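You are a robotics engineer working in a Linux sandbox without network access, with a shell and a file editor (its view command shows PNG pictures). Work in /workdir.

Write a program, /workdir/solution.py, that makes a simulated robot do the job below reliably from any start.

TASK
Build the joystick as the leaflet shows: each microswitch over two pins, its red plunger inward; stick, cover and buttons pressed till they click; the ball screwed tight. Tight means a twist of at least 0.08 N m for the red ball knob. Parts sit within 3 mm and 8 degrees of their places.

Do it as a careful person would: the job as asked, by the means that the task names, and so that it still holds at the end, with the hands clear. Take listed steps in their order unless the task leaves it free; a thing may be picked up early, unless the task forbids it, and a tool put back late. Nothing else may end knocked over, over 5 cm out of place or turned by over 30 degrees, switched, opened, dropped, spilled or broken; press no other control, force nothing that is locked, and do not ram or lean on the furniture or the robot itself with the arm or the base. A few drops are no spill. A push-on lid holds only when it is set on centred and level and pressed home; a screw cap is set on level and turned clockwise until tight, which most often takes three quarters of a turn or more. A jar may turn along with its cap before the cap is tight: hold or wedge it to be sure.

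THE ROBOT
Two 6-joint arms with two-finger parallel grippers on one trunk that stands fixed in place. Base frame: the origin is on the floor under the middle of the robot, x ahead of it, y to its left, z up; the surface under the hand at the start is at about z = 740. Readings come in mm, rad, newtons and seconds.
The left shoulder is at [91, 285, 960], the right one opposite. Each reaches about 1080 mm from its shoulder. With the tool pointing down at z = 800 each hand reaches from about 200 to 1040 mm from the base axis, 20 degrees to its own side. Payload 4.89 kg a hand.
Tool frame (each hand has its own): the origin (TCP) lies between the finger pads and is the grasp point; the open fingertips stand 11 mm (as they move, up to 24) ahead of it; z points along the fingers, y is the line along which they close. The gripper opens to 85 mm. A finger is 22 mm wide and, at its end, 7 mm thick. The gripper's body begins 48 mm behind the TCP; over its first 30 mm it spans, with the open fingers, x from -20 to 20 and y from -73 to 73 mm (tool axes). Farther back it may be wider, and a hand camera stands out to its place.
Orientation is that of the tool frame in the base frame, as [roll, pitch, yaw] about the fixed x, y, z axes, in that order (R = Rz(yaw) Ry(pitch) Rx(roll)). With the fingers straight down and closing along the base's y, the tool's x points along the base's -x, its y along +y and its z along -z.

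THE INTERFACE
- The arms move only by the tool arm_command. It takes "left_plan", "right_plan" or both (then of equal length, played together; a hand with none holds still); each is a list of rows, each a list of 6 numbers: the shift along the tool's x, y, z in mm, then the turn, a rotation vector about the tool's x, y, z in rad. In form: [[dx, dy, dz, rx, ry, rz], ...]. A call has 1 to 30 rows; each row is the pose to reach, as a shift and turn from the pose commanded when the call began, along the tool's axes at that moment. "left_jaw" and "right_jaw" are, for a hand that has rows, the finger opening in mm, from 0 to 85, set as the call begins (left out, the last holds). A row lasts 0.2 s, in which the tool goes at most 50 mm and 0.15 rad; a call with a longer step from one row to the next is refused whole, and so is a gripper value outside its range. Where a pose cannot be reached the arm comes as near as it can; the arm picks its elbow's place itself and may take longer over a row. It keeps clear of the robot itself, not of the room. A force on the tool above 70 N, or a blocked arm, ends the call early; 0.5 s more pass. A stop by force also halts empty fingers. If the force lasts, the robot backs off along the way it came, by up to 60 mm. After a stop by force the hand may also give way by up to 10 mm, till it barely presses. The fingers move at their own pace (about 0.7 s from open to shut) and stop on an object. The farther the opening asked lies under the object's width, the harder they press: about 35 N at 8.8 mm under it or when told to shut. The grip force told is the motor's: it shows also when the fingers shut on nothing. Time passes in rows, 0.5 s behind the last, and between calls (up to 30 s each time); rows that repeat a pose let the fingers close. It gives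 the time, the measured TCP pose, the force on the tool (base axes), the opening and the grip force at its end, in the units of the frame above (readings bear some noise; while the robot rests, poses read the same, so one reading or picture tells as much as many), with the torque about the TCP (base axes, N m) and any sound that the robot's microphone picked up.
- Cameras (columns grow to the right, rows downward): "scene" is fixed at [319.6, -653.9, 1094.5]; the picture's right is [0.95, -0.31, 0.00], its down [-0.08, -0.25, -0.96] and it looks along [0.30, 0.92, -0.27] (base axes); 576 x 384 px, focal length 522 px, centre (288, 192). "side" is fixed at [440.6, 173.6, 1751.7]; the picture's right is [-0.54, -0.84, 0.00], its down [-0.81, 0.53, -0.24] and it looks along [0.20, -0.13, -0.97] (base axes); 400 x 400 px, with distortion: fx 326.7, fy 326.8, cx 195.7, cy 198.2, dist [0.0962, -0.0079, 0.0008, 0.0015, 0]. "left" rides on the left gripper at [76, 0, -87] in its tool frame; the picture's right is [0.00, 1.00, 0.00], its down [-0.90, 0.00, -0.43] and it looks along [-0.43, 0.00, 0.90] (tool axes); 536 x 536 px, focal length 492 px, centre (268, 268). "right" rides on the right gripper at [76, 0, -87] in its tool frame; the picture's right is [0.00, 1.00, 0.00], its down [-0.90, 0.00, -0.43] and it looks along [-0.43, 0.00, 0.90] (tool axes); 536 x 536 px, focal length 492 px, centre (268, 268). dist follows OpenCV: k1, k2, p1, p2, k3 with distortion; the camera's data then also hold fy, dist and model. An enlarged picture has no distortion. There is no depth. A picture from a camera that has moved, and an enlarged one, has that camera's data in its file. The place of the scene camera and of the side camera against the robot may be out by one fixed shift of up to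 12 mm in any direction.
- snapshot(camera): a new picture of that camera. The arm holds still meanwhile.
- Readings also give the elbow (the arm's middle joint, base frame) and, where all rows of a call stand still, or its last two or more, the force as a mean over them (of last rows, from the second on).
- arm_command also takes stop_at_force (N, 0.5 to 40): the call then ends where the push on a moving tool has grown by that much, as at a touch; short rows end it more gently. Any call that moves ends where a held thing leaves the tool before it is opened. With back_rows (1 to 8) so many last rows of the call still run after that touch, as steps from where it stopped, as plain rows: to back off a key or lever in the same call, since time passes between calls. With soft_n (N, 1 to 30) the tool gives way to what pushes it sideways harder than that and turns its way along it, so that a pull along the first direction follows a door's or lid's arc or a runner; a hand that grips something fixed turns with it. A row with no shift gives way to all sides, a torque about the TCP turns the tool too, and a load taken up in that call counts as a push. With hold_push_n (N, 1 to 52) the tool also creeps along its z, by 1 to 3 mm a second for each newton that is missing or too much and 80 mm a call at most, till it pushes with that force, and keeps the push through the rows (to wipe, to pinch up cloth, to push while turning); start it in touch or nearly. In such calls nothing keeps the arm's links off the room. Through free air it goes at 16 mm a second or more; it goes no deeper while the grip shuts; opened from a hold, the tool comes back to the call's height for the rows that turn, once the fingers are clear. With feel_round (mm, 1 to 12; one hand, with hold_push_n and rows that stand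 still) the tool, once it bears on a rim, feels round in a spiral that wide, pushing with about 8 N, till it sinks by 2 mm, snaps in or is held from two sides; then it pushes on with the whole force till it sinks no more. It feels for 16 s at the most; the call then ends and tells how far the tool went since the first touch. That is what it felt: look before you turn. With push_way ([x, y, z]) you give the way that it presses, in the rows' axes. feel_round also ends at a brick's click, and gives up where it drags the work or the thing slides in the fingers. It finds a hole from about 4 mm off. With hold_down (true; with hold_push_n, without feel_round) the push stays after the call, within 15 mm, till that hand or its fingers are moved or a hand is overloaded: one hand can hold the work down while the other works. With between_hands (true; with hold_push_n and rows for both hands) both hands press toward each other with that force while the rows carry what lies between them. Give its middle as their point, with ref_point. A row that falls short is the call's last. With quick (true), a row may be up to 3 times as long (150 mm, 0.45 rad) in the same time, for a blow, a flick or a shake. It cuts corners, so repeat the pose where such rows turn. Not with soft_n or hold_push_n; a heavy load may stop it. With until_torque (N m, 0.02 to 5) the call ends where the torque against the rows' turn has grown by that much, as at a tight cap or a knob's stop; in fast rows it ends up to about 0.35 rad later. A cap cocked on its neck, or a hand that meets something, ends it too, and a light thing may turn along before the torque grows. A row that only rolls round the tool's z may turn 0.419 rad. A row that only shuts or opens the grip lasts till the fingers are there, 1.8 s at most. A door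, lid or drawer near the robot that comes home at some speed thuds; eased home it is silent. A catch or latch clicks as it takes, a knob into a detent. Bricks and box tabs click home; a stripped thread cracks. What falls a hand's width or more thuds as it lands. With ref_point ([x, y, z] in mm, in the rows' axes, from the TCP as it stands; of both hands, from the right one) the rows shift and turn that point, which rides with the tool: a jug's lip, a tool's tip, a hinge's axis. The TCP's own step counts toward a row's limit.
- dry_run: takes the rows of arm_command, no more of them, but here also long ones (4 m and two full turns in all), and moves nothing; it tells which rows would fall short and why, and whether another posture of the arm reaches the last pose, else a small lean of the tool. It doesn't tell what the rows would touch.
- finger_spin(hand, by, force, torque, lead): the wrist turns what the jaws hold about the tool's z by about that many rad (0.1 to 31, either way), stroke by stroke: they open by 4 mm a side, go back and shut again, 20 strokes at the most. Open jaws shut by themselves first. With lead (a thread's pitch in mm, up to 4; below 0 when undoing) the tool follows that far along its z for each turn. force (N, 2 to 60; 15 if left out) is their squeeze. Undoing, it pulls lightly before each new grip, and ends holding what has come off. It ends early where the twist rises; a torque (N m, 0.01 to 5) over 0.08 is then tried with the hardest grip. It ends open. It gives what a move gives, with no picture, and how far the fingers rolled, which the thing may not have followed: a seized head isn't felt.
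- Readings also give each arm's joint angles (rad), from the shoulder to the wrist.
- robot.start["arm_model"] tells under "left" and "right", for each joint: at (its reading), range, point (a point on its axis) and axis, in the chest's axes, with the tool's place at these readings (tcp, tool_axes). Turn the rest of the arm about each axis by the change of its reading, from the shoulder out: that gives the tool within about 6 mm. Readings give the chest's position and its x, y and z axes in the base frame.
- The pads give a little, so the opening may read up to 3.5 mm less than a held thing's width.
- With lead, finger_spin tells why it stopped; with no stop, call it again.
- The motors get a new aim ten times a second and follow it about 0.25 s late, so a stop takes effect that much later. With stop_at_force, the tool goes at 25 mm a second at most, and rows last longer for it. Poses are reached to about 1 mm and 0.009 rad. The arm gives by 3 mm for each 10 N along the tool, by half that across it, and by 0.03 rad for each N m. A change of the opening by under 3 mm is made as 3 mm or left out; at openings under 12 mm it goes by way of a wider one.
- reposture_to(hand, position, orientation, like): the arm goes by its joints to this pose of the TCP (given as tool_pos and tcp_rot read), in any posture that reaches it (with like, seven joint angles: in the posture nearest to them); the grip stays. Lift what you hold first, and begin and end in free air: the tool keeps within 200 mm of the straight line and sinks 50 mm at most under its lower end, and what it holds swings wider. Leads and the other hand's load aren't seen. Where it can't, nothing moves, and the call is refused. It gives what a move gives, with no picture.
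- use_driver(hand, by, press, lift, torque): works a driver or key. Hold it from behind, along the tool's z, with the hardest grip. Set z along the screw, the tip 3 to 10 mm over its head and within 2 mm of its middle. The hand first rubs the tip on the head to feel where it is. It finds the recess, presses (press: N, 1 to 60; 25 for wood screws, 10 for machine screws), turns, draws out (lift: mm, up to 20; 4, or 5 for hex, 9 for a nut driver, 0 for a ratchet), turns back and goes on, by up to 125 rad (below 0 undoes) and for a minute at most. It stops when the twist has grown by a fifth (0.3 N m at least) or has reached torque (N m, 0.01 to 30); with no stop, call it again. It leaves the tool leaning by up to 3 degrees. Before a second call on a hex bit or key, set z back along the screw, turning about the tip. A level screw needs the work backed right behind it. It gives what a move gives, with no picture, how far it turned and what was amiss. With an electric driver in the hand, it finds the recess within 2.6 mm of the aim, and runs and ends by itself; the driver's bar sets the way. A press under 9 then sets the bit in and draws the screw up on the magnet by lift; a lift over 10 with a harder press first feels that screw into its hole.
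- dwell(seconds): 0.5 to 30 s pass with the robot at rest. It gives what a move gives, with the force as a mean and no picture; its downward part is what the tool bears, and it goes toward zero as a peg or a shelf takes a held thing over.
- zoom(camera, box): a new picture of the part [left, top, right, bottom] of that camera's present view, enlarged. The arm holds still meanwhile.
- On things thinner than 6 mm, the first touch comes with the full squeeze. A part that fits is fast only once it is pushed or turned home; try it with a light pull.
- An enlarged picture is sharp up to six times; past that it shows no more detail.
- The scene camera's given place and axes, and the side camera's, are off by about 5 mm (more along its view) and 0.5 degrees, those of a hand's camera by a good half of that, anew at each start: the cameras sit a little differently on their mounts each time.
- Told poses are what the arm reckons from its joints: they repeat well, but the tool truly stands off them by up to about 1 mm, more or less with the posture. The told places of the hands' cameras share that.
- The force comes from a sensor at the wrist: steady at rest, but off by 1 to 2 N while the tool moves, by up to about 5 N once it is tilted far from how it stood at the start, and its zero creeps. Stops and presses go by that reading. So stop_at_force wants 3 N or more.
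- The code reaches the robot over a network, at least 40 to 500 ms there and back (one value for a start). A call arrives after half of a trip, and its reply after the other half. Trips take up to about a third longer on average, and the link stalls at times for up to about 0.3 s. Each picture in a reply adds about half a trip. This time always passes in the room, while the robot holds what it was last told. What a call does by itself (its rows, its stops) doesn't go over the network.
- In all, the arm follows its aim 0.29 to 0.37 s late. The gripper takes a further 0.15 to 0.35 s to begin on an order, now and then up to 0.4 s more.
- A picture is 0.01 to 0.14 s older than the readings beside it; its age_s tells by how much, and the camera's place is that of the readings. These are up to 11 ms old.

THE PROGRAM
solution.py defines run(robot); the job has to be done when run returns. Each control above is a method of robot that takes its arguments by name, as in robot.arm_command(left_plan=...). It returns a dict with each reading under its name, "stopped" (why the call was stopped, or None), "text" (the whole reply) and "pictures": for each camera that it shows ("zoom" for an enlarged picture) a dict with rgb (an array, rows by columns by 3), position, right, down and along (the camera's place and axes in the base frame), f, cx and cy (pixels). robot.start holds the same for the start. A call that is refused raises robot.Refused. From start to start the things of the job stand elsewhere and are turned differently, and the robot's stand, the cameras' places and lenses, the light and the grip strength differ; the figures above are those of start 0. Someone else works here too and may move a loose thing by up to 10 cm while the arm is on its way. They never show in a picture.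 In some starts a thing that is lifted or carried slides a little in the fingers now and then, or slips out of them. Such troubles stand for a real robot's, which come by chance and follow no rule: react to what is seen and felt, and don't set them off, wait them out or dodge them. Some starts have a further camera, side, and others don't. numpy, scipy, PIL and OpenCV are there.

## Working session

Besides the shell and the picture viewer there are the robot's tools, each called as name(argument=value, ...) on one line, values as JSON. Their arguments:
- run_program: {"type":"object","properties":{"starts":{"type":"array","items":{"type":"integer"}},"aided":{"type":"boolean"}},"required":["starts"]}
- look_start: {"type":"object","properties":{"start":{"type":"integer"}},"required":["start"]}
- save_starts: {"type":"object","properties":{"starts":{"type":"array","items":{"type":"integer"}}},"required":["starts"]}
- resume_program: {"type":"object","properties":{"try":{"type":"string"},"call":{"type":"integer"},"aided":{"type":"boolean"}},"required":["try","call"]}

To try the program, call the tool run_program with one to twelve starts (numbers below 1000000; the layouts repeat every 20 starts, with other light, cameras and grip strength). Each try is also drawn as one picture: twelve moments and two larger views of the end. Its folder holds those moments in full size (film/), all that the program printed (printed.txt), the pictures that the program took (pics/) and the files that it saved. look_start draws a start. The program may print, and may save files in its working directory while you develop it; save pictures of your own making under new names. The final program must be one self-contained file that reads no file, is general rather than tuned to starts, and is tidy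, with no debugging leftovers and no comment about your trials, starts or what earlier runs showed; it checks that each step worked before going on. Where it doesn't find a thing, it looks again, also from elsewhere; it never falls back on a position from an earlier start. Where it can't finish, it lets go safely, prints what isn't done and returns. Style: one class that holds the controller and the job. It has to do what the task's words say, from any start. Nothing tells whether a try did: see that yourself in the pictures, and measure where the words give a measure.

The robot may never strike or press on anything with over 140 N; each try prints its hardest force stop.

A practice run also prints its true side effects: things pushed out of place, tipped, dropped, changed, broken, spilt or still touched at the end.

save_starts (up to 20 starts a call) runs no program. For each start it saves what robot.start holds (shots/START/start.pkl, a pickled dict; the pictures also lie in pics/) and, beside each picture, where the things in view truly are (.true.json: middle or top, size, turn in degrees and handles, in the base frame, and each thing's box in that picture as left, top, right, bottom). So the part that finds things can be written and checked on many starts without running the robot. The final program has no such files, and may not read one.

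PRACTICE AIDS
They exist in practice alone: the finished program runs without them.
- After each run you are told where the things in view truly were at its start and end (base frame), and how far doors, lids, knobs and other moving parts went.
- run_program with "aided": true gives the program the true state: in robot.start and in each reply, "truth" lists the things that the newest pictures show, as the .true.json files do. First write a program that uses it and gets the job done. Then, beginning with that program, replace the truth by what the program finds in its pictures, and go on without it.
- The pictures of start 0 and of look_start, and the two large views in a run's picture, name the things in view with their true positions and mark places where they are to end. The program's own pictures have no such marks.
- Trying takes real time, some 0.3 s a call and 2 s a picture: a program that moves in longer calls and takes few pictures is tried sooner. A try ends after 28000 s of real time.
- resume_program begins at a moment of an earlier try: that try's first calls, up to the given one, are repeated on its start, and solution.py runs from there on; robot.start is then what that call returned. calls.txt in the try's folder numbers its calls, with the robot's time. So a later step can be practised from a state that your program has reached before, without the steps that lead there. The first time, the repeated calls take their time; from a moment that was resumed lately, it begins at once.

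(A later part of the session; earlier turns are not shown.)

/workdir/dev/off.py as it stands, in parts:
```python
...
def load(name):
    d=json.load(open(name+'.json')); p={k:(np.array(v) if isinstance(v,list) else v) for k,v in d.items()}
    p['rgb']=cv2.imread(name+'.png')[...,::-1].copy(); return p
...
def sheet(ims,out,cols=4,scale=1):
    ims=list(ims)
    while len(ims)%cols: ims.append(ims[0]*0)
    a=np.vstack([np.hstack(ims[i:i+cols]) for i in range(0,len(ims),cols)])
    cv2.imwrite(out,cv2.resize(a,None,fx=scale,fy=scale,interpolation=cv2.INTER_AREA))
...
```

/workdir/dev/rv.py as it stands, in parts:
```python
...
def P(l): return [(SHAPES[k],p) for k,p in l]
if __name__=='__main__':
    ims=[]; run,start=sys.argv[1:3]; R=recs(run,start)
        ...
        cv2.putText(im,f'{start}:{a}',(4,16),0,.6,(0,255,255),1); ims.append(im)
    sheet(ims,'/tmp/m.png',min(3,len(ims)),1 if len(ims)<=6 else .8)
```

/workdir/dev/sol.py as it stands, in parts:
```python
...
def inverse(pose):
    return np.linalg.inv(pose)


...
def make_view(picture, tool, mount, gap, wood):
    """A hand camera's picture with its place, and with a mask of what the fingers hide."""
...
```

run_program(starts=[0,2,3,4,5,9,10,11,12,13], aided=true)

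```text
start 0: the program ran to its end; ended at 447 s after 266 calls; force stops 0; side effects: none; picture: runs/013_start0/film.png
truly, at the start (base frame, mm): joystick base middle [644.0, 113.0, 761.0], turned -102.0 degrees; microswitch middle [784.0, -30.0, 745.0], turned 39.0 degrees; microswitch middle [518.0, 142.0, 745.0], turned 70.0 degrees; microswitch middle [552.0, -108.0, 745.0], turned 148.0 degrees; microswitch middle [553.0, -3.0, 745.0], turned -86.0 degrees; yellow gate plate middle [759.0, 64.0, 744.0], turned -90.0 degrees; white dust washer middle [494.0, -2.0, 746.0], turned 9.0 degrees; steel stick middle [774.0, -141.0, 778.0], turned -81.0 degrees; joystick cover middle [586.0, 326.0, 764.0], turned 26.0 degrees; red fire button middle [762.0, 315.0, 755.0], turned -139.0 degrees; red fire button middle [754.0, 374.0, 755.0], turned -63.0 degrees; red ball knob middle [642.0, -126.0, 758.0], turned -26.0 degrees; black memory pack middle [625.0, -245.0, 753.0], turned -4.0 degrees; pink stick holder middle [663.0, -14.0, 747.0], turned -90.0 degrees; white mailer left inner wall middle [595.0, -341.0, 741.0], turned to 0.0 degrees (shut 90.0, open 0.0); brass thumb nut middle [662.0, 713.0, 746.0], turned 90.0 degrees
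truly, at the end (base frame, mm): joystick base middle [644.0, 114.0, 761.0], turned -102.0 degrees; microswitch middle [660.0, 101.0, 766.0], turned 78.0 degrees; microswitch middle [629.0, 97.0, 766.0], turned -11.0 degrees; microswitch middle [625.0, 128.0, 766.0], turned -101.0 degrees; microswitch middle [656.0, 131.0, 766.0], turned 166.0 degrees; yellow gate plate middle [643.0, 114.0, 775.0], turned -103.0 degrees; white dust washer middle [705.0, 170.0, 794.0], turned 55.0 degrees; steel stick middle [642.0, 114.0, 791.0], turned -12.0 degrees; joystick cover middle [642.0, 114.0, 776.0], turned -102.0 degrees; red fire button middle [709.0, 188.0, 755.0], turned -128.0 degrees; red fire button middle [629.0, 230.0, 753.0], turned 54.0 degrees; red ball knob middle [727.0, -136.0, 757.0], turned -133.0 degrees; black memory pack middle [625.0, -245.0, 753.0], turned -4.0 degrees; pink stick holder middle [663.0, -14.0, 747.0], turned -90.0 degrees; white mailer left inner wall middle [595.0, -341.0, 741.0], turned to 0.0 degrees (shut 90.0, open 0.0); white mailer left lid wing middle [761.0, -419.0, 741.0], turned to 0.0 degrees (shut 90.0, open 0.0)
truly, parts that move: white mailer left inner wall turns from 90 (shut) to 0 (open) degrees: 0 at the start, 0 to 0 on the way, 0 at the end; white mailer left wall top turns from 90 (shut) to 0 (open) degrees: 0 at the start, 0 to 0 on the way, 0 at the end; white mailer left front ear turns from 90 (shut) to 0 (open) degrees: -0 at the start, -0 to -0 on the way, -0 at the end; white mailer left outer wall turns from 90 (shut) to 0 (open) degrees: -0 at the start, -0 to -0 on the way, -0 at the end; white mailer left back ear turns from 90 (shut) to 0 (open) degrees: 0 at the start, 0 to 0 on the way, 0 at the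 end; white mailer left lid wing turns from 90 (shut) to 0 (open) degrees: 0 at the start, 0 to 0 on the way, 0 at the end; white mailer front wall turns from 90 (shut) to 0 (open) degrees: 0 at the start, 0 to 0 on the way, 0 at the end
button moved 18 z 15.0 tilt 0 dbase 98
button moved 80 z 13.0 tilt 81 dbase 116
washer moved 93 z 54.0 tilt 0 dbase 83
ball moved 91 z 17.0 tilt 59 dbase 264
258 stage 7 calls 258

start 2: the program ran to its end; ended at 517 s after 270 calls; force stops 0; side effects: none; picture: runs/013_start2/film.png
truly, at the start (base frame, mm): joystick base middle [538.0, 21.0, 761.0], turned -171.0 degrees; microswitch middle [562.0, -211.0, 745.0], turned 179.0 degrees; microswitch middle [403.0, -270.0, 745.0], turned -34.0 degrees; microswitch middle [699.0, -2.0, 745.0], turned 58.0 degrees; microswitch middle [636.0, -306.0, 745.0], turned 37.0 degrees; yellow gate plate middle [691.0, -175.0, 744.0], turned 86.0 degrees; white dust washer middle [584.0, 157.0, 746.0], turned 137.0 degrees; steel stick middle [480.0, -229.0, 778.0], turned -27.0 degrees; joystick cover middle [476.0, 179.0, 764.0], turned -89.0 degrees; red fire button middle [695.0, 172.0, 755.0], turned 16.0 degrees; red fire button middle [771.0, 239.0, 755.0], turned 33.0 degrees; red ball knob middle [660.0, -75.0, 758.0], turned -45.0 degrees; pink stick holder middle [613.0, -164.0, 747.0], turned -90.0 degrees; brass thumb nut middle [550.0, 563.0, 746.0], turned 90.0 degrees; brass thumb nut middle [612.0, 563.0, 746.0], turned 90.0 degrees; holding bar middle [640.0, 627.0, 758.0], turned -90.0 degrees
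truly, at the end (base frame, mm): joystick base middle [538.0, 21.0, 761.0], turned -171.0 degrees; microswitch middle [544.0, 44.0, 766.0], turned -171.0 degrees; microswitch middle [531.0, 2.0, 766.0], turned 9.0 degrees; microswitch middle [570.0, 35.0, 769.0], turned -72.0 degrees; microswitch middle [557.0, 5.0, 770.0], turned 109.0 degrees; yellow gate plate middle [605.0, -58.0, 744.0], turned 31.0 degrees; white dust washer middle [708.0, 128.0, 746.0], turned 49.0 degrees; steel stick middle [520.0, -53.0, 759.0], turned -17.0 degrees; joystick cover middle [498.0, 149.0, 764.0], turned 180.0 degrees; red fire button middle [714.0, 181.0, 755.0], turned -91.0 degrees; red fire button middle [629.0, 89.0, 755.0], turned -108.0 degrees; red ball knob middle [541.0, -58.0, 757.0], turned -46.0 degrees; pink stick holder middle [613.0, -164.0, 747.0], turned -90.0 degrees; brass thumb nut middle [550.0, 563.0, 746.0], turned 90.0 degrees; brass thumb nut middle [612.0, 563.0, 746.0], turned 90.0 degrees; black memory pack middle [575.0, -395.0, 753.0], turned -4.0 degrees
truly, parts that move: white mailer left inner wall turns from 90 (shut) to 0 (open) degrees: 0 at the start, 0 to 0 on the way, 0 at the end
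switch moved 28 z 30.0 tilt 119 dbase 25
switch moved 19 z 29.0 tilt 136 dbase 34
stick moved 64 z 19.0 tilt 70 dbase 77
plate moved 41 z 4.0 tilt 0 dbase 104
cover moved 22 z 24.0 tilt 0 dbase 132
button moved 12 z 15.0 tilt 180 dbase 114
button moved 47 z 15.0 tilt 180 dbase 237
washer moved 123 z 6.0 tilt 180 dbase 200
ball moved 107 z 17.0 tilt 86 dbase 81
252 stage 2 calls 252

start 3: the program ran to its end; ended at 440 s after 239 calls; force stops 0; side effects: none; picture: runs/013_start3/film.png
truly, at the start (base frame, mm): joystick base middle [570.0, 94.0, 761.0], turned -88.0 degrees; microswitch middle [739.0, -83.0, 745.0], turned 110.0 degrees; microswitch middle [451.0, -158.0, 745.0], turned -91.0 degrees; microswitch middle [470.0, -103.0, 745.0], turned 25.0 degrees; microswitch middle [447.0, 87.0, 745.0], turned 49.0 degrees; yellow gate plate middle [744.0, 133.0, 744.0], turned 85.0 degrees; white dust washer middle [709.0, -152.0, 746.0], turned -140.0 degrees; steel stick middle [655.0, 210.0, 778.0], turned -156.0 degrees; joystick cover middle [491.0, 290.0, 764.0], turned -7.0 degrees; red fire button middle [654.0, 260.0, 755.0], turned 113.0 degrees; red fire button middle [662.0, 318.0, 755.0], turned -70.0 degrees; red ball knob middle [599.0, -193.0, 758.0], turned 3.0 degrees; black memory pack middle [575.0, -295.0, 753.0], turned -4.0 degrees; pink stick holder middle [613.0, -64.0, 747.0], turned -90.0 degrees; white mailer left inner wall middle [545.0, -391.0, 741.0], turned to 0.0 degrees (shut 90.0, open 0.0); white mailer left wall top middle [545.0, -420.0, 741.0], turned to 0.0 degrees (shut 90.0, open 0.0)
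truly, at the end (base frame, mm): joystick base middle [571.0, 94.0, 761.0], turned -87.0 degrees; microswitch middle [548.0, 102.0, 766.0], turned -87.0 degrees; microswitch middle [577.0, 114.0, 766.0], turned -178.0 degrees; microswitch middle [560.0, 74.0, 766.0], turned 4.0 degrees; microswitch middle [589.0, 85.0, 766.0], turned 93.0 degrees; yellow gate plate middle [568.0, 94.0, 775.0], turned 92.0 degrees; white dust washer middle [569.0, 94.0, 806.0], turned -133.0 degrees; steel stick middle [569.0, 94.0, 791.0], turned -177.0 degrees; joystick cover middle [569.0, 94.0, 776.0], turned -87.0 degrees; red fire button middle [609.0, 48.0, 785.0], turned 85.0 degrees; red fire button middle [604.0, 144.0, 785.0], turned -113.0 degrees; red ball knob middle [599.0, -193.0, 758.0], turned 3.0 degrees; black memory pack middle [575.0, -295.0, 753.0], turned -4.0 degrees; pink stick holder middle [613.0, -64.0, 747.0], turned -90.0 degrees; white mailer left inner wall middle [545.0, -391.0, 741.0], turned to 0.0 degrees (shut 90.0, open 0.0); white mailer left outer wall middle [545.0, -450.0, 741.0], turned to -0.0 degrees (shut 90.0, open 0.0)
truly, parts that move: white mailer left inner wall turns from 90 (shut) to 0 (open) degrees: 0 at the start, 0 to 0 on the way, 0 at the end; white mailer left wall top turns from 90 (shut) to 0 (open) degrees: 0 at the start, 0 to 0 on the way, 0 at the end; white mailer left front ear turns from 90 (shut) to 0 (open) degrees: -0 at the start, -0 to -0 on the way, -0 at the end; white mailer front wall turns from 90 (shut) to 0 (open) degrees: 0 at the start, 0 to 0 on the way, 0 at the end; white mailer left outer wall turns from 90 (shut) to 0 (open) degrees: -0 at the start, -0 to -0 on the way, -0 at the end
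washer moved 7 z 66.0 tilt 0 dbase 0
235 the fingers missed the ball
236 stage 9 calls 236

start 4: the program ran to its end; ended at 352 s after 225 calls; force stops 0; side effects: none; picture: runs/013_start4/film.png
truly, at the start (base frame, mm): joystick base middle [504.0, 52.0, 761.0], turned 96.0 degrees; microswitch middle [522.0, -133.0, 745.0], turned -121.0 degrees; microswitch middle [392.0, -105.0, 745.0], turned 83.0 degrees; microswitch middle [383.0, -212.0, 745.0], turned -76.0 degrees; microswitch middle [402.0, 206.0, 745.0], turned 5.0 degrees; yellow gate plate middle [655.0, 127.0, 744.0], turned -73.0 degrees; white dust washer middle [460.0, -181.0, 746.0], turned 120.0 degrees; steel stick middle [401.0, 11.0, 778.0], turned 105.0 degrees; joystick cover middle [539.0, 289.0, 764.0], turned 79.0 degrees; red fire button middle [585.0, -132.0, 755.0], turned -111.0 degrees; red fire button middle [552.0, 172.0, 755.0], turned 61.0 degrees; red ball knob middle [478.0, -62.0, 758.0], turned 161.0 degrees; white mailer left back ear middle [577.0, -455.0, 741.0], turned to 0.0 degrees (shut 90.0, open 0.0); white mailer left wall top middle [495.0, -420.0, 741.0], turned to 0.0 degrees (shut 90.0, open 0.0); white mailer left outer wall middle [495.0, -450.0, 741.0], turned to -0.0 degrees (shut 90.0, open 0.0); white mailer left inner wall middle [495.0, -391.0, 741.0], turned to 0.0 degrees (shut 90.0, open 0.0)
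truly, at the end (base frame, mm): joystick base middle [504.0, 52.0, 761.0], turned 96.0 degrees; microswitch middle [513.0, 73.0, 766.0], turned -175.0 degrees; microswitch middle [499.0, 32.0, 766.0], turned 6.0 degrees; microswitch middle [526.0, 45.0, 766.0], turned 96.0 degrees; microswitch middle [485.0, 59.0, 766.0], turned -84.0 degrees; yellow gate plate middle [585.0, 100.0, 758.0], turned -8.0 degrees; white dust washer middle [500.0, -116.0, 746.0], turned -178.0 degrees; steel stick middle [572.0, 51.0, 760.0], turned 30.0 degrees; joystick cover middle [539.0, 143.0, 780.0], turned -85.0 degrees; red fire button middle [585.0, -132.0, 755.0], turned -111.0 degrees; red fire button middle [552.0, 172.0, 755.0], turned 61.0 degrees; red ball knob middle [168.0, 28.0, 63.0], turned -136.0 degrees; black memory pack middle [525.0, -295.0, 753.0], turned -4.0 degrees; pink stick holder middle [563.0, -64.0, 747.0], turned -90.0 degrees
truly, parts that move: white mailer left back ear turns from 90 (shut) to 0 (open) degrees: 0 at the start, 0 to 0 on the way, 0 at the end; white mailer left wall top turns from 90 (shut) to 0 (open) degrees: 0 at the start, 0 to 0 on the way, 0 at the end; white mailer left outer wall turns from 90 (shut) to 0 (open) degrees: -0 at the start, -0 to -0 on the way, -0 at the end; white mailer left inner wall turns from 90 (shut) to 0 (open) degrees: 0 at the start, 0 to 0 on the way, 0 at the end; white mailer left front ear turns from 90 (shut) to 0 (open) degrees: -0 at the start, -0 to -0 on the way, -0 at the end; white mailer front wall turns from 90 (shut) to 0 (open) degrees: 0 at the start, 0 to 0 on the way, 0 at the end
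stick moved 89 z 20.0 tilt 119 dbase 65
plate moved 40 z 18.0 tilt 14 dbase 91
cover moved 26 z 40.0 tilt 13 dbase 96
171 the button is not where it was
173 the button is not where it was
washer moved 26 z 6.0 tilt 0 dbase 169
ball moved 324 z -677.0 tilt 59 dbase 340
213 stage 4 calls 213

start 5: the program ran to its end; ended at 452 s after 263 calls; force stops 0; side effects: none; picture: runs/013_start5/film.png
truly, at the start (base frame, mm): joystick base middle [653.0, 65.0, 761.0], turned -85.0 degrees; microswitch middle [513.0, -239.0, 745.0], turned 136.0 degrees; microswitch middle [792.0, -57.0, 745.0], turned -63.0 degrees; microswitch middle [557.0, -135.0, 745.0], turned -18.0 degrees; microswitch middle [660.0, -131.0, 745.0], turned -54.0 degrees; yellow gate plate middle [780.0, 221.0, 744.0], turned -95.0 degrees; white dust washer middle [605.0, -212.0, 746.0], turned 130.0 degrees; steel stick middle [515.0, -6.0, 778.0], turned -24.0 degrees; joystick cover middle [602.0, 248.0, 764.0], turned 108.0 degrees; red fire button middle [484.0, 79.0, 755.0], turned 32.0 degrees; red fire button middle [768.0, 113.0, 755.0], turned -63.0 degrees; red ball knob middle [780.0, 16.0, 758.0], turned -138.0 degrees; black memory pack middle [625.0, -295.0, 753.0], turned -4.0 degrees; white mailer left inner wall middle [595.0, -391.0, 741.0], turned to 0.0 degrees (shut 90.0, open 0.0); white mailer left wall top middle [595.0, -420.0, 741.0], turned to 0.0 degrees (shut 90.0, open 0.0); white mailer left back ear middle [677.0, -455.0, 741.0], turned to 0.0 degrees (shut 90.0, open 0.0)
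truly, at the end (base frame, mm): joystick base middle [654.0, 65.0, 761.0], turned -85.0 degrees; microswitch middle [660.0, 85.0, 766.0], turned -173.0 degrees; microswitch middle [631.0, 72.0, 766.0], turned -85.0 degrees; microswitch middle [644.0, 44.0, 766.0], turned 5.0 degrees; microswitch middle [672.0, 57.0, 766.0], turned 95.0 degrees; yellow gate plate middle [651.0, 64.0, 775.0], turned 95.0 degrees; white dust washer middle [615.0, -147.0, 746.0], turned 161.0 degrees; steel stick middle [652.0, 65.0, 791.0], turned 5.0 degrees; joystick cover middle [652.0, 65.0, 776.0], turned -85.0 degrees; red fire button middle [739.0, 31.0, 755.0], turned 122.0 degrees; red fire button middle [621.0, 4.0, 802.0], turned -61.0 degrees; red ball knob middle [810.0, 63.0, 756.0], turned -108.0 degrees; joystick leaflet middle [949.0, 99.0, 873.0], turned -91.0 degrees; pink stick holder middle [663.0, -64.0, 747.0], turned -90.0 degrees; white mailer left front ear middle [513.0, -455.0, 741.0], turned to -0.0 degrees (shut 90.0, open 0.0); white mailer front wall middle [512.0, -570.0, 741.0], turned to 0.0 degrees (shut 90.0, open 0.0)
truly, parts that move: white mailer left inner wall turns from 90 (shut) to 0 (open) degrees: 0 at the start, 0 to 0 on the way, 0 at the end; white mailer left wall top turns from 90 (shut) to 0 (open) degrees: 0 at the start, 0 to 0 on the way, 0 at the end; white mailer left back ear turns from 90 (shut) to 0 (open) degrees: 0 at the start, 0 to 0 on the way, 0 at the end; white mailer left front ear turns from 90 (shut) to 0 (open) degrees: -0 at the start, -0 to -0 on the way, -0 at the end; white mailer front wall turns from 90 (shut) to 0 (open) degrees: 0 at the start, 0 to 0 on the way, 0 at the end; white mailer left outer wall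 turns from 90 (shut) to 0 (open) degrees: -0 at the start, -0 to -0 on the way, -0 at the end
button moved 88 z 62.0 tilt 81 dbase 66
button moved 77 z 17.0 tilt 134 dbase 104
washer moved 55 z 6.0 tilt 0 dbase 215
ball moved 60 z 16.0 tilt 84 dbase 158
255 stage 7 calls 255

start 9: the program ran to its end; ended at 458 s after 253 calls; force stops 0; side effects: none; picture: runs/013_start9/film.png
truly, at the start (base frame, mm): joystick base middle [537.0, 70.0, 761.0], turned -90.0 degrees; microswitch middle [446.0, -137.0, 745.0], turned 111.0 degrees; microswitch middle [431.0, -238.0, 745.0], turned 13.0 degrees; microswitch middle [367.0, 133.0, 745.0], turned 79.0 degrees; microswitch middle [642.0, -18.0, 745.0], turned -74.0 degrees; yellow gate plate middle [648.0, 106.0, 744.0], turned -97.0 degrees; white dust washer middle [616.0, -157.0, 746.0], turned -21.0 degrees; steel stick middle [639.0, 197.0, 778.0], turned -1.0 degrees; joystick cover middle [434.0, 256.0, 764.0], turned -97.0 degrees; red fire button middle [415.0, 85.0, 755.0], turned 9.0 degrees; red fire button middle [694.0, -31.0, 755.0], turned -67.0 degrees; red ball knob middle [460.0, -47.0, 758.0], turned -4.0 degrees; black memory pack middle [525.0, -295.0, 753.0], turned -4.0 degrees; pink stick holder middle [563.0, -64.0, 747.0], turned -90.0 degrees; white mailer left inner wall middle [495.0, -391.0, 741.0], turned to 0.0 degrees (shut 90.0, open 0.0); white mailer left wall top middle [495.0, -420.0, 741.0], turned to 0.0 degrees (shut 90.0, open 0.0)
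truly, at the end (base frame, mm): joystick base middle [537.0, 70.0, 761.0], turned -90.0 degrees; microswitch middle [545.0, 90.0, 766.0], turned -178.0 degrees; microswitch middle [526.0, 50.0, 766.0], turned 0.0 degrees; microswitch middle [555.0, 61.0, 766.0], turned 90.0 degrees; microswitch middle [515.0, 79.0, 766.0], turned -90.0 degrees; yellow gate plate middle [535.0, 70.0, 775.0], turned -90.0 degrees; white dust washer middle [572.0, -22.0, 746.0], turned 15.0 degrees; steel stick middle [536.0, 70.0, 791.0], turned 0.0 degrees; joystick cover middle [535.0, 70.0, 776.0], turned -90.0 degrees; red fire button middle [496.0, 131.0, 802.0], turned -132.0 degrees; red fire button middle [553.0, 184.0, 755.0], turned 67.0 degrees; red ball knob middle [418.0, 155.0, 756.0], turned -4.0 degrees; white mailer left front ear middle [413.0, -455.0, 741.0], turned to -0.0 degrees (shut 90.0, open 0.0); white mailer left outer wall middle [495.0, -450.0, 741.0], turned to -0.0 degrees (shut 90.0, open 0.0); white mailer left wall top middle [495.0, -420.0, 741.0], turned to 0.0 degrees (shut 90.0, open 0.0); white mailer front wall middle [412.0, -570.0, 741.0], turned to 0.0 degrees (shut 90.0, open 0.0)
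truly, parts that move: white mailer left inner wall turns from 90 (shut) to 0 (open) degrees: 0 at the start, 0 to 0 on the way, 0 at the end; white mailer left wall top turns from 90 (shut) to 0 (open) degrees: 0 at the start, 0 to 0 on the way, 0 at the end; white mailer left front ear turns from 90 (shut) to 0 (open) degrees: -0 at the start, -0 to -0 on the way, -0 at the end; white mailer left outer wall turns from 90 (shut) to 0 (open) degrees: -0 at the start, -0 to -0 on the way, -0 at the end; white mailer front wall turns from 90 (shut) to 0 (open) degrees: 0 at the start, 0 to 0 on the way, 0 at the end
button moved 65 z 62.0 tilt 81 dbase 72
button moved 77 z 15.0 tilt 180 dbase 115
washer moved 43 z 6.0 tilt 0 dbase 99
ball moved 192 z 16.0 tilt 61 dbase 145
245 stage 7 calls 245

start 10: the program ran to its end; ended at 433 s after 258 calls; force stops 0; side effects: none; picture: runs/013_start10/film.png
truly, at the start (base frame, mm): joystick base middle [617.0, 14.0, 761.0], turned -90.0 degrees; microswitch middle [488.0, -137.0, 745.0], turned -145.0 degrees; microswitch middle [462.0, -210.0, 745.0], turned 118.0 degrees; microswitch middle [467.0, -40.0, 745.0], turned -165.0 degrees; microswitch middle [431.0, 117.0, 745.0], turned -143.0 degrees; yellow gate plate middle [676.0, -235.0, 744.0], turned 84.0 degrees; white dust washer middle [430.0, 56.0, 746.0], turned 180.0 degrees; steel stick middle [587.0, -261.0, 778.0], turned 18.0 degrees; joystick cover middle [548.0, 206.0, 764.0], turned -91.0 degrees; red fire button middle [649.0, 282.0, 755.0], turned 45.0 degrees; red fire button middle [676.0, 122.0, 755.0], turned 61.0 degrees; red ball knob middle [536.0, -266.0, 758.0], turned -88.0 degrees; pink stick holder middle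 [613.0, -114.0, 747.0], turned -90.0 degrees; black memory pack middle [575.0, -345.0, 753.0], turned -4.0 degrees; white mailer left inner wall middle [545.0, -441.0, 741.0], turned to 0.0 degrees (shut 90.0, open 0.0); joystick leaflet middle [888.0, -37.0, 873.0], turned -85.0 degrees
truly, at the end (base frame, mm): joystick base middle [617.0, 14.0, 761.0], turned -90.0 degrees; microswitch middle [595.0, 24.0, 766.0], turned -89.0 degrees; microswitch middle [605.0, -5.0, 766.0], turned 1.0 degrees; microswitch middle [624.0, 34.0, 766.0], turned 178.0 degrees; microswitch middle [635.0, 5.0, 766.0], turned 90.0 degrees; yellow gate plate middle [615.0, 14.0, 775.0], turned 89.0 degrees; white dust washer middle [568.0, 21.0, 794.0], turned 21.0 degrees; steel stick middle [615.0, 14.0, 791.0], turned -1.0 degrees; joystick cover middle [615.0, 14.0, 776.0], turned -90.0 degrees; red fire button middle [592.0, -213.0, 755.0], turned 7.0 degrees; red fire button middle [838.0, -405.0, 753.0], turned -12.0 degrees; red ball knob middle [618.0, -186.0, 757.0], turned 138.0 degrees; pink stick holder middle [613.0, -114.0, 747.0], turned -90.0 degrees; black memory pack middle [575.0, -345.0, 753.0], turned -4.0 degrees; white mailer left inner wall middle [545.0, -441.0, 741.0], turned to 0.0 degrees (shut 90.0, open 0.0); white mailer left wall top middle [545.0, -470.0, 741.0], turned to 0.0 degrees (shut 90.0, open 0.0)
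truly, parts that move: white mailer left inner wall turns from 90 (shut) to 0 (open) degrees: 0 at the start, 0 to 0 on the way, 0 at the end; white mailer left front ear turns from 90 (shut) to 0 (open) degrees: -0 at the start, -0 to -0 on the way, -0 at the end; white mailer left wall top turns from 90 (shut) to 0 (open) degrees: 0 at the start, 0 to 0 on the way, 0 at the end; white mailer left outer wall turns from 90 (shut) to 0 (open) degrees: -0 at the start, -0 to -0 on the way, -0 at the end
button moved 244 z 15.0 tilt 0 dbase 231
button moved 420 z 13.0 tilt 81 dbase 474
washer moved 35 z 54.0 tilt 180 dbase 47
ball moved 58 z 17.0 tilt 148 dbase 199
250 stage 7 calls 250

start 11: the program ran to its end; ended at 506 s after 263 calls; force stops 0; side effects: none; picture: runs/013_start11/film.png
truly, at the start (base frame, mm): joystick base middle [703.0, -22.0, 761.0], turned -75.0 degrees; microswitch middle [654.0, -147.0, 745.0], turned 86.0 degrees; microswitch middle [564.0, -86.0, 745.0], turned -123.0 degrees; microswitch middle [817.0, -199.0, 745.0], turned -11.0 degrees; microswitch middle [519.0, -229.0, 745.0], turned -135.0 degrees; yellow gate plate middle [593.0, 99.0, 744.0], turned 1.0 degrees; white dust washer middle [625.0, -202.0, 746.0], turned -95.0 degrees; steel stick middle [568.0, -169.0, 778.0], turned -136.0 degrees; joystick cover middle [634.0, 245.0, 764.0], turned -59.0 degrees; red fire button middle [848.0, 96.0, 755.0], turned 73.0 degrees; red fire button middle [771.0, 233.0, 755.0], turned 91.0 degrees; red ball knob middle [767.0, 176.0, 758.0], turned 139.0 degrees; black memory pack middle [675.0, -395.0, 753.0], turned -4.0 degrees; pink stick holder middle [713.0, -164.0, 747.0], turned -90.0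 degrees; white mailer left inner wall middle [645.0, -491.0, 741.0], turned to 0.0 degrees (shut 90.0, open 0.0); white mailer left wall top middle [645.0, -520.0, 741.0], turned to 0.0 degrees (shut 90.0, open 0.0)
truly, at the end (base frame, mm): joystick base middle [703.0, -21.0, 761.0], turned -75.0 degrees; microswitch middle [722.0, -26.0, 766.0], turned 105.0 degrees; microswitch middle [679.0, -18.0, 766.0], turned -75.0 degrees; microswitch middle [697.0, -44.0, 766.0], turned 17.0 degrees; microswitch middle [705.0, 0.0, 766.0], turned -164.0 degrees; yellow gate plate middle [701.0, -22.0, 775.0], turned -75.0 degrees; white dust washer middle [675.0, 6.0, 794.0], turned -120.0 degrees; steel stick middle [701.0, -22.0, 791.0], turned -165.0 degrees; joystick cover middle [701.0, -22.0, 776.0], turned -75.0 degrees; red fire button middle [798.0, -22.0, 755.0], turned 108.0 degrees; red fire button middle [762.0, -136.0, 755.0], turned -71.0 degrees; red ball knob middle [635.0, 135.0, 757.0], turned -167.0 degrees; white mailer left front ear middle [563.0, -555.0, 741.0], turned to -0.0 degrees (shut 90.0, open 0.0); pink stick holder middle [713.0, -164.0, 747.0], turned -90.0 degrees; white mailer left inner wall middle [645.0, -491.0, 741.0], turned to 0.0 degrees (shut 90.0, open 0.0); white mailer left wall top middle [645.0, -520.0, 741.0], turned to 0.0 degrees (shut 90.0, open 0.0)
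truly, parts that move: white mailer left inner wall turns from 90 (shut) to 0 (open) degrees: 0 at the start, 0 to 0 on the way, 0 at the end; white mailer left wall top turns from 90 (shut) to 0 (open) degrees: 0 at the start, 0 to 0 on the way, 0 at the end; white mailer left front ear turns from 90 (shut) to 0 (open) degrees: -0 at the start, -0 to -0 on the way, -0 at the end; white mailer left outer wall turns from 90 (shut) to 0 (open) degrees: -0 at the start, -0 to -0 on the way, -0 at the end
button moved 87 z 15.0 tilt 180 dbase 129
button moved 21 z 15.0 tilt 0 dbase 96
washer moved 48 z 54.0 tilt 0 dbase 39
ball moved 125 z 17.0 tilt 100 dbase 170
255 stage 7 calls 255

start 12: the program ran to its end; ended at 451 s after 244 calls; force stops 0; side effects: js ball on the floor; picture: runs/013_start12/film.png
truly, at the start (base frame, mm): joystick base middle [581.0, 95.0, 761.0], turned -12.0 degrees; microswitch middle [594.0, -21.0, 745.0], turned 151.0 degrees; microswitch middle [473.0, -48.0, 745.0], turned 54.0 degrees; microswitch middle [727.0, -236.0, 745.0], turned -79.0 degrees; microswitch middle [526.0, -70.0, 745.0], turned 124.0 degrees; yellow gate plate middle [753.0, 23.0, 744.0], turned 87.0 degrees; white dust washer middle [662.0, -133.0, 746.0], turned -109.0 degrees; steel stick middle [601.0, -78.0, 778.0], turned -4.0 degrees; joystick cover middle [622.0, 273.0, 764.0], turned -88.0 degrees; red fire button middle [763.0, 160.0, 755.0], turned -147.0 degrees; red fire button middle [776.0, 330.0, 755.0], turned -53.0 degrees; red ball knob middle [576.0, -134.0, 758.0], turned -45.0 degrees; black memory pack middle [625.0, -295.0, 753.0], turned -4.0 degrees; white mailer left inner wall middle [595.0, -391.0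, 741.0], turned to 0.0 degrees (shut 90.0, open 0.0); white mailer left wall top middle [595.0, -420.0, 741.0], turned to 0.0 degrees (shut 90.0, open 0.0); white mailer left outer wall middle [595.0, -450.0, 741.0], turned to -0.0 degrees (shut 90.0, open 0.0)
truly, at the end (base frame, mm): joystick base middle [581.0, 95.0, 761.0], turned -12.0 degrees; microswitch middle [563.0, 107.0, 766.0], turned -100.0 degrees; microswitch middle [598.0, 80.0, 766.0], turned 78.0 degrees; microswitch middle [566.0, 76.0, 766.0], turned -12.0 degrees; microswitch middle [594.0, 110.0, 766.0], turned 167.0 degrees; yellow gate plate middle [678.0, 40.0, 756.0], turned 159.0 degrees; white dust washer middle [545.0, -73.0, 746.0], turned 86.0 degrees; steel stick middle [571.0, 165.0, 760.0], turned 141.0 degrees; joystick cover middle [596.0, 192.0, 783.0], turned -24.0 degrees; red fire button middle [697.0, 213.0, 753.0], turned 1.0 degrees; red fire button middle [881.0, 244.0, 753.0], turned 143.0 degrees; red ball knob middle [726.0, -982.0, 17.0], turned -3.0 degrees; brass thumb nut middle [600.0, 663.0, 746.0], turned 90.0 degrees; brass thumb nut middle [662.0, 663.0, 746.0], turned 90.0 degrees; black memory pack middle [625.0, -295.0, 753.0], turned -4.0 degrees; holding bar middle [690.0, 727.0, 758.0], turned -90.0 degrees
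truly, parts that move: white mailer left inner wall turns from 90 (shut) to 0 (open) degrees: 0 at the start, 0 to 0 on the way, 0 at the end; white mailer left wall top turns from 90 (shut) to 0 (open) degrees: 0 at the start, 0 to 0 on the way, 0 at the end; white mailer left outer wall turns from 90 (shut) to 0 (open) degrees: -0 at the start, -0 to -0 on the way, -0 at the end; white mailer left front ear turns from 90 (shut) to 0 (open) degrees: -0 at the start, -0 to -0 on the way, -0 at the end; white mailer left back ear turns from 90 (shut) to 0 (open) degrees: 0 at the start, 0 to 0 on the way, 0 at the end
stick moved 126 z 20.0 tilt 118 dbase 70
plate moved 52 z 16.0 tilt 12 dbase 111
cover moved 60 z 43.0 tilt 20 dbase 100
button moved 147 z 13.0 tilt 82 dbase 336
button moved 82 z 13.0 tilt 82 dbase 167
washer moved 121 z 6.0 tilt 180 dbase 170
ball moved 973 z -723.0 tilt 61 dbase 1085
230 stage 4 calls 230

start 13: the program ran to its end; ended at 489 s after 260 calls; force stops 0; side effects: js ball on the floor; picture: runs/013_start13/film.png
truly, at the start (base frame, mm): joystick base middle [491.0, -124.0, 761.0], turned 98.0 degrees; microswitch middle [751.0, -173.0, 745.0], turned -117.0 degrees; microswitch middle [605.0, -278.0, 745.0], turned -46.0 degrees; microswitch middle [632.0, -55.0, 745.0], turned 164.0 degrees; microswitch middle [548.0, -272.0, 745.0], turned -179.0 degrees; yellow gate plate middle [727.0, -69.0, 744.0], turned -74.0 degrees; white dust washer middle [742.0, -239.0, 746.0], turned 80.0 degrees; steel stick middle [440.0, -298.0, 778.0], turned 129.0 degrees; joystick cover middle [489.0, 113.0, 764.0], turned 107.0 degrees; red fire button middle [678.0, 107.0, 755.0], turned 83.0 degrees; red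 fire button middle [741.0, 85.0, 755.0], turned 163.0 degrees; red ball knob middle [501.0, -323.0, 758.0], turned 71.0 degrees; pink stick holder middle [613.0, -214.0, 747.0], turned -90.0 degrees; black memory pack middle [575.0, -445.0, 753.0], turned -4.0 degrees; white mailer left inner wall middle [545.0, -541.0, 741.0], turned to 0.0 degrees (shut 90.0, open 0.0); white mailer left wall top middle [545.0, -570.0, 741.0], turned to 0.0 degrees (shut 90.0, open 0.0)
truly, at the end (base frame, mm): joystick base middle [491.0, -124.0, 761.0], turned 98.0 degrees; microswitch middle [471.0, -117.0, 766.0], turned -82.0 degrees; microswitch middle [486.0, -145.0, 766.0], turned 8.0 degrees; microswitch middle [499.0, -103.0, 766.0], turned -172.0 degrees; microswitch middle [513.0, -136.0, 769.0], turned 97.0 degrees; yellow gate plate middle [644.0, -88.0, 744.0], turned 99.0 degrees; white dust washer middle [648.0, -192.0, 754.0], turned 29.0 degrees; steel stick middle [489.0, -99.0, 781.0], turned -173.0 degrees; joystick cover middle [467.0, -46.0, 783.0], turned -89.0 degrees; red fire button middle [560.0, 143.0, 753.0], turned -15.0 degrees; red fire button middle [731.0, 129.0, 753.0], turned 139.0 degrees; red ball knob middle [108.0, -1049.0, 18.0], turned 49.0 degrees; pink stick holder middle [613.0, -214.0, 747.0], turned -90.0 degrees
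truly, parts that move: white mailer left inner wall turns from 90 (shut) to 0 (open) degrees: 0 at the start, 0 to 0 on the way, 0 at the end; white mailer left wall top turns from 90 (shut) to 0 (open) degrees: 0 at the start, 0 to 0 on the way, 0 at the end; white mailer left front ear turns from 90 (shut) to 0 (open) degrees: -0 at the start, -0 to -0 on the way, -0 at the end
60 the switch is not where it was
switch moved 33 z 29.0 tilt 43 dbase 23
stick moved 76 z 41.0 tilt 71 dbase 25
plate moved 38 z 4.0 tilt 0 dbase 156
cover moved 91 z 43.0 tilt 17 dbase 83
button moved 153 z 13.0 tilt 81 dbase 275
button moved 77 z 13.0 tilt 81 dbase 348
washer moved 42 z 14.0 tilt 29 dbase 170
ball moved 890 z -722.0 tilt 0 dbase 1002
244 stage 3 calls 244
```

```bash
cd /workdir; grep -B9 "missed the ball" runs/013_start3/log.txt | cut -c1-170; cat > dev/drops.py <<'E'
from off import *
def drops():
    out=[]
    for s in (0,2,3,4,5,9,10,11,12,13):
        for d in pickle.load(open(f'/workdir/runs/013_start{s}/drops.pkl','rb')):
            d['s']=s; out.append(d)
    return out
def dview(d,r):
    rgb=cv2.imread(f"/workdir/runs/013_start{d['s']}/v{r['n']:03d}.png")[...,::-1].copy()
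    return make_view(dict(rgb=rgb,f=r['f'],cx=r['centre'][0]+.5,cy=r['centre'][1]+.5),r['tool'],inverse(r['tool'])@r['camera'],r['gap'],r['wood'])
if __name__=='__main__':
    ims=[]
    for i,d in enumerate(drops()):
        if not d['views']: continue
        im=dview(d,d['views'][1]).rgb[...,::-1].astype(np.uint8).copy()
        cv2.putText(im,f"{i} {d['kind']} {d['truth']['tilt']}",(6,44),0,1.5,(0,255,255),3); ims.append(im)
    sheet(ims,'/tmp/m.png',9,.36)
E
cd dev; python3 drops.py
```

```text
227 t426 r arm 11 {'right_jaw': 50.0} pos [598.4, -195.3, 869.7] y0 err [0.3, 0.8, -0.3] F [-0.6, -0.3, 0.6] Tz 0.01 gap 50.4  
   fit 228 ball 1  [1.96 -0.30 -2.01 | 0.000 0.000 0.000] sup 1.00
229 t428 r arm 1 {'right_jaw': 46.6} pos [600.4, -193.2, 869.8] y0 err [0.3, 0.2, -0.2] F [-0.5, -0.1, 0.3] Tz 0.0 gap 46.3  
230 t430 r arm 5  pos [600.8, -193.2, 807.2] y0 err [0.7, 0.2, -0.3] F [-0.5, 0.0, 0.5] Tz 0.01 gap 46.3  
   fit 231 ball 1  [-0.73 -0.13 -0.43 | 0.000 -0.000 -0.000] sup 1.00
232 t432 r arm 2  pos [599.9, -193.5, 807.3] y0 err [0.9, 0.2, -0.2] F [-0.2, -0.1, 0.2] Tz 0.01 gap 46.3  
233 t435 r arm 12 {'stop_at_force': 6.0} pos [599.7, -193.5, 771.6] y0 err [0.7, 0.2, -0.4] F [0.0, 0.0, 0.9] Tz 0.02 gap 46.3  
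234 t437 r arm 1 {'right_jaw': 24.6} pos [599.7, -193.5, 771.5] y0 err [0.7, 0.2, -0.5] F [-0.1, 0.1, 0.7] Tz 0.02 gap 32.8  
235 t439 r arm 1 {'right_jaw': 46.6} pos [599.6, -193.5, 771.5] y0 err [0.6, 0.2, -0.5] F [-0.3, -0.1, 0.6] Tz 0.03 gap 46.3  
!! the fingers missed the ball
```

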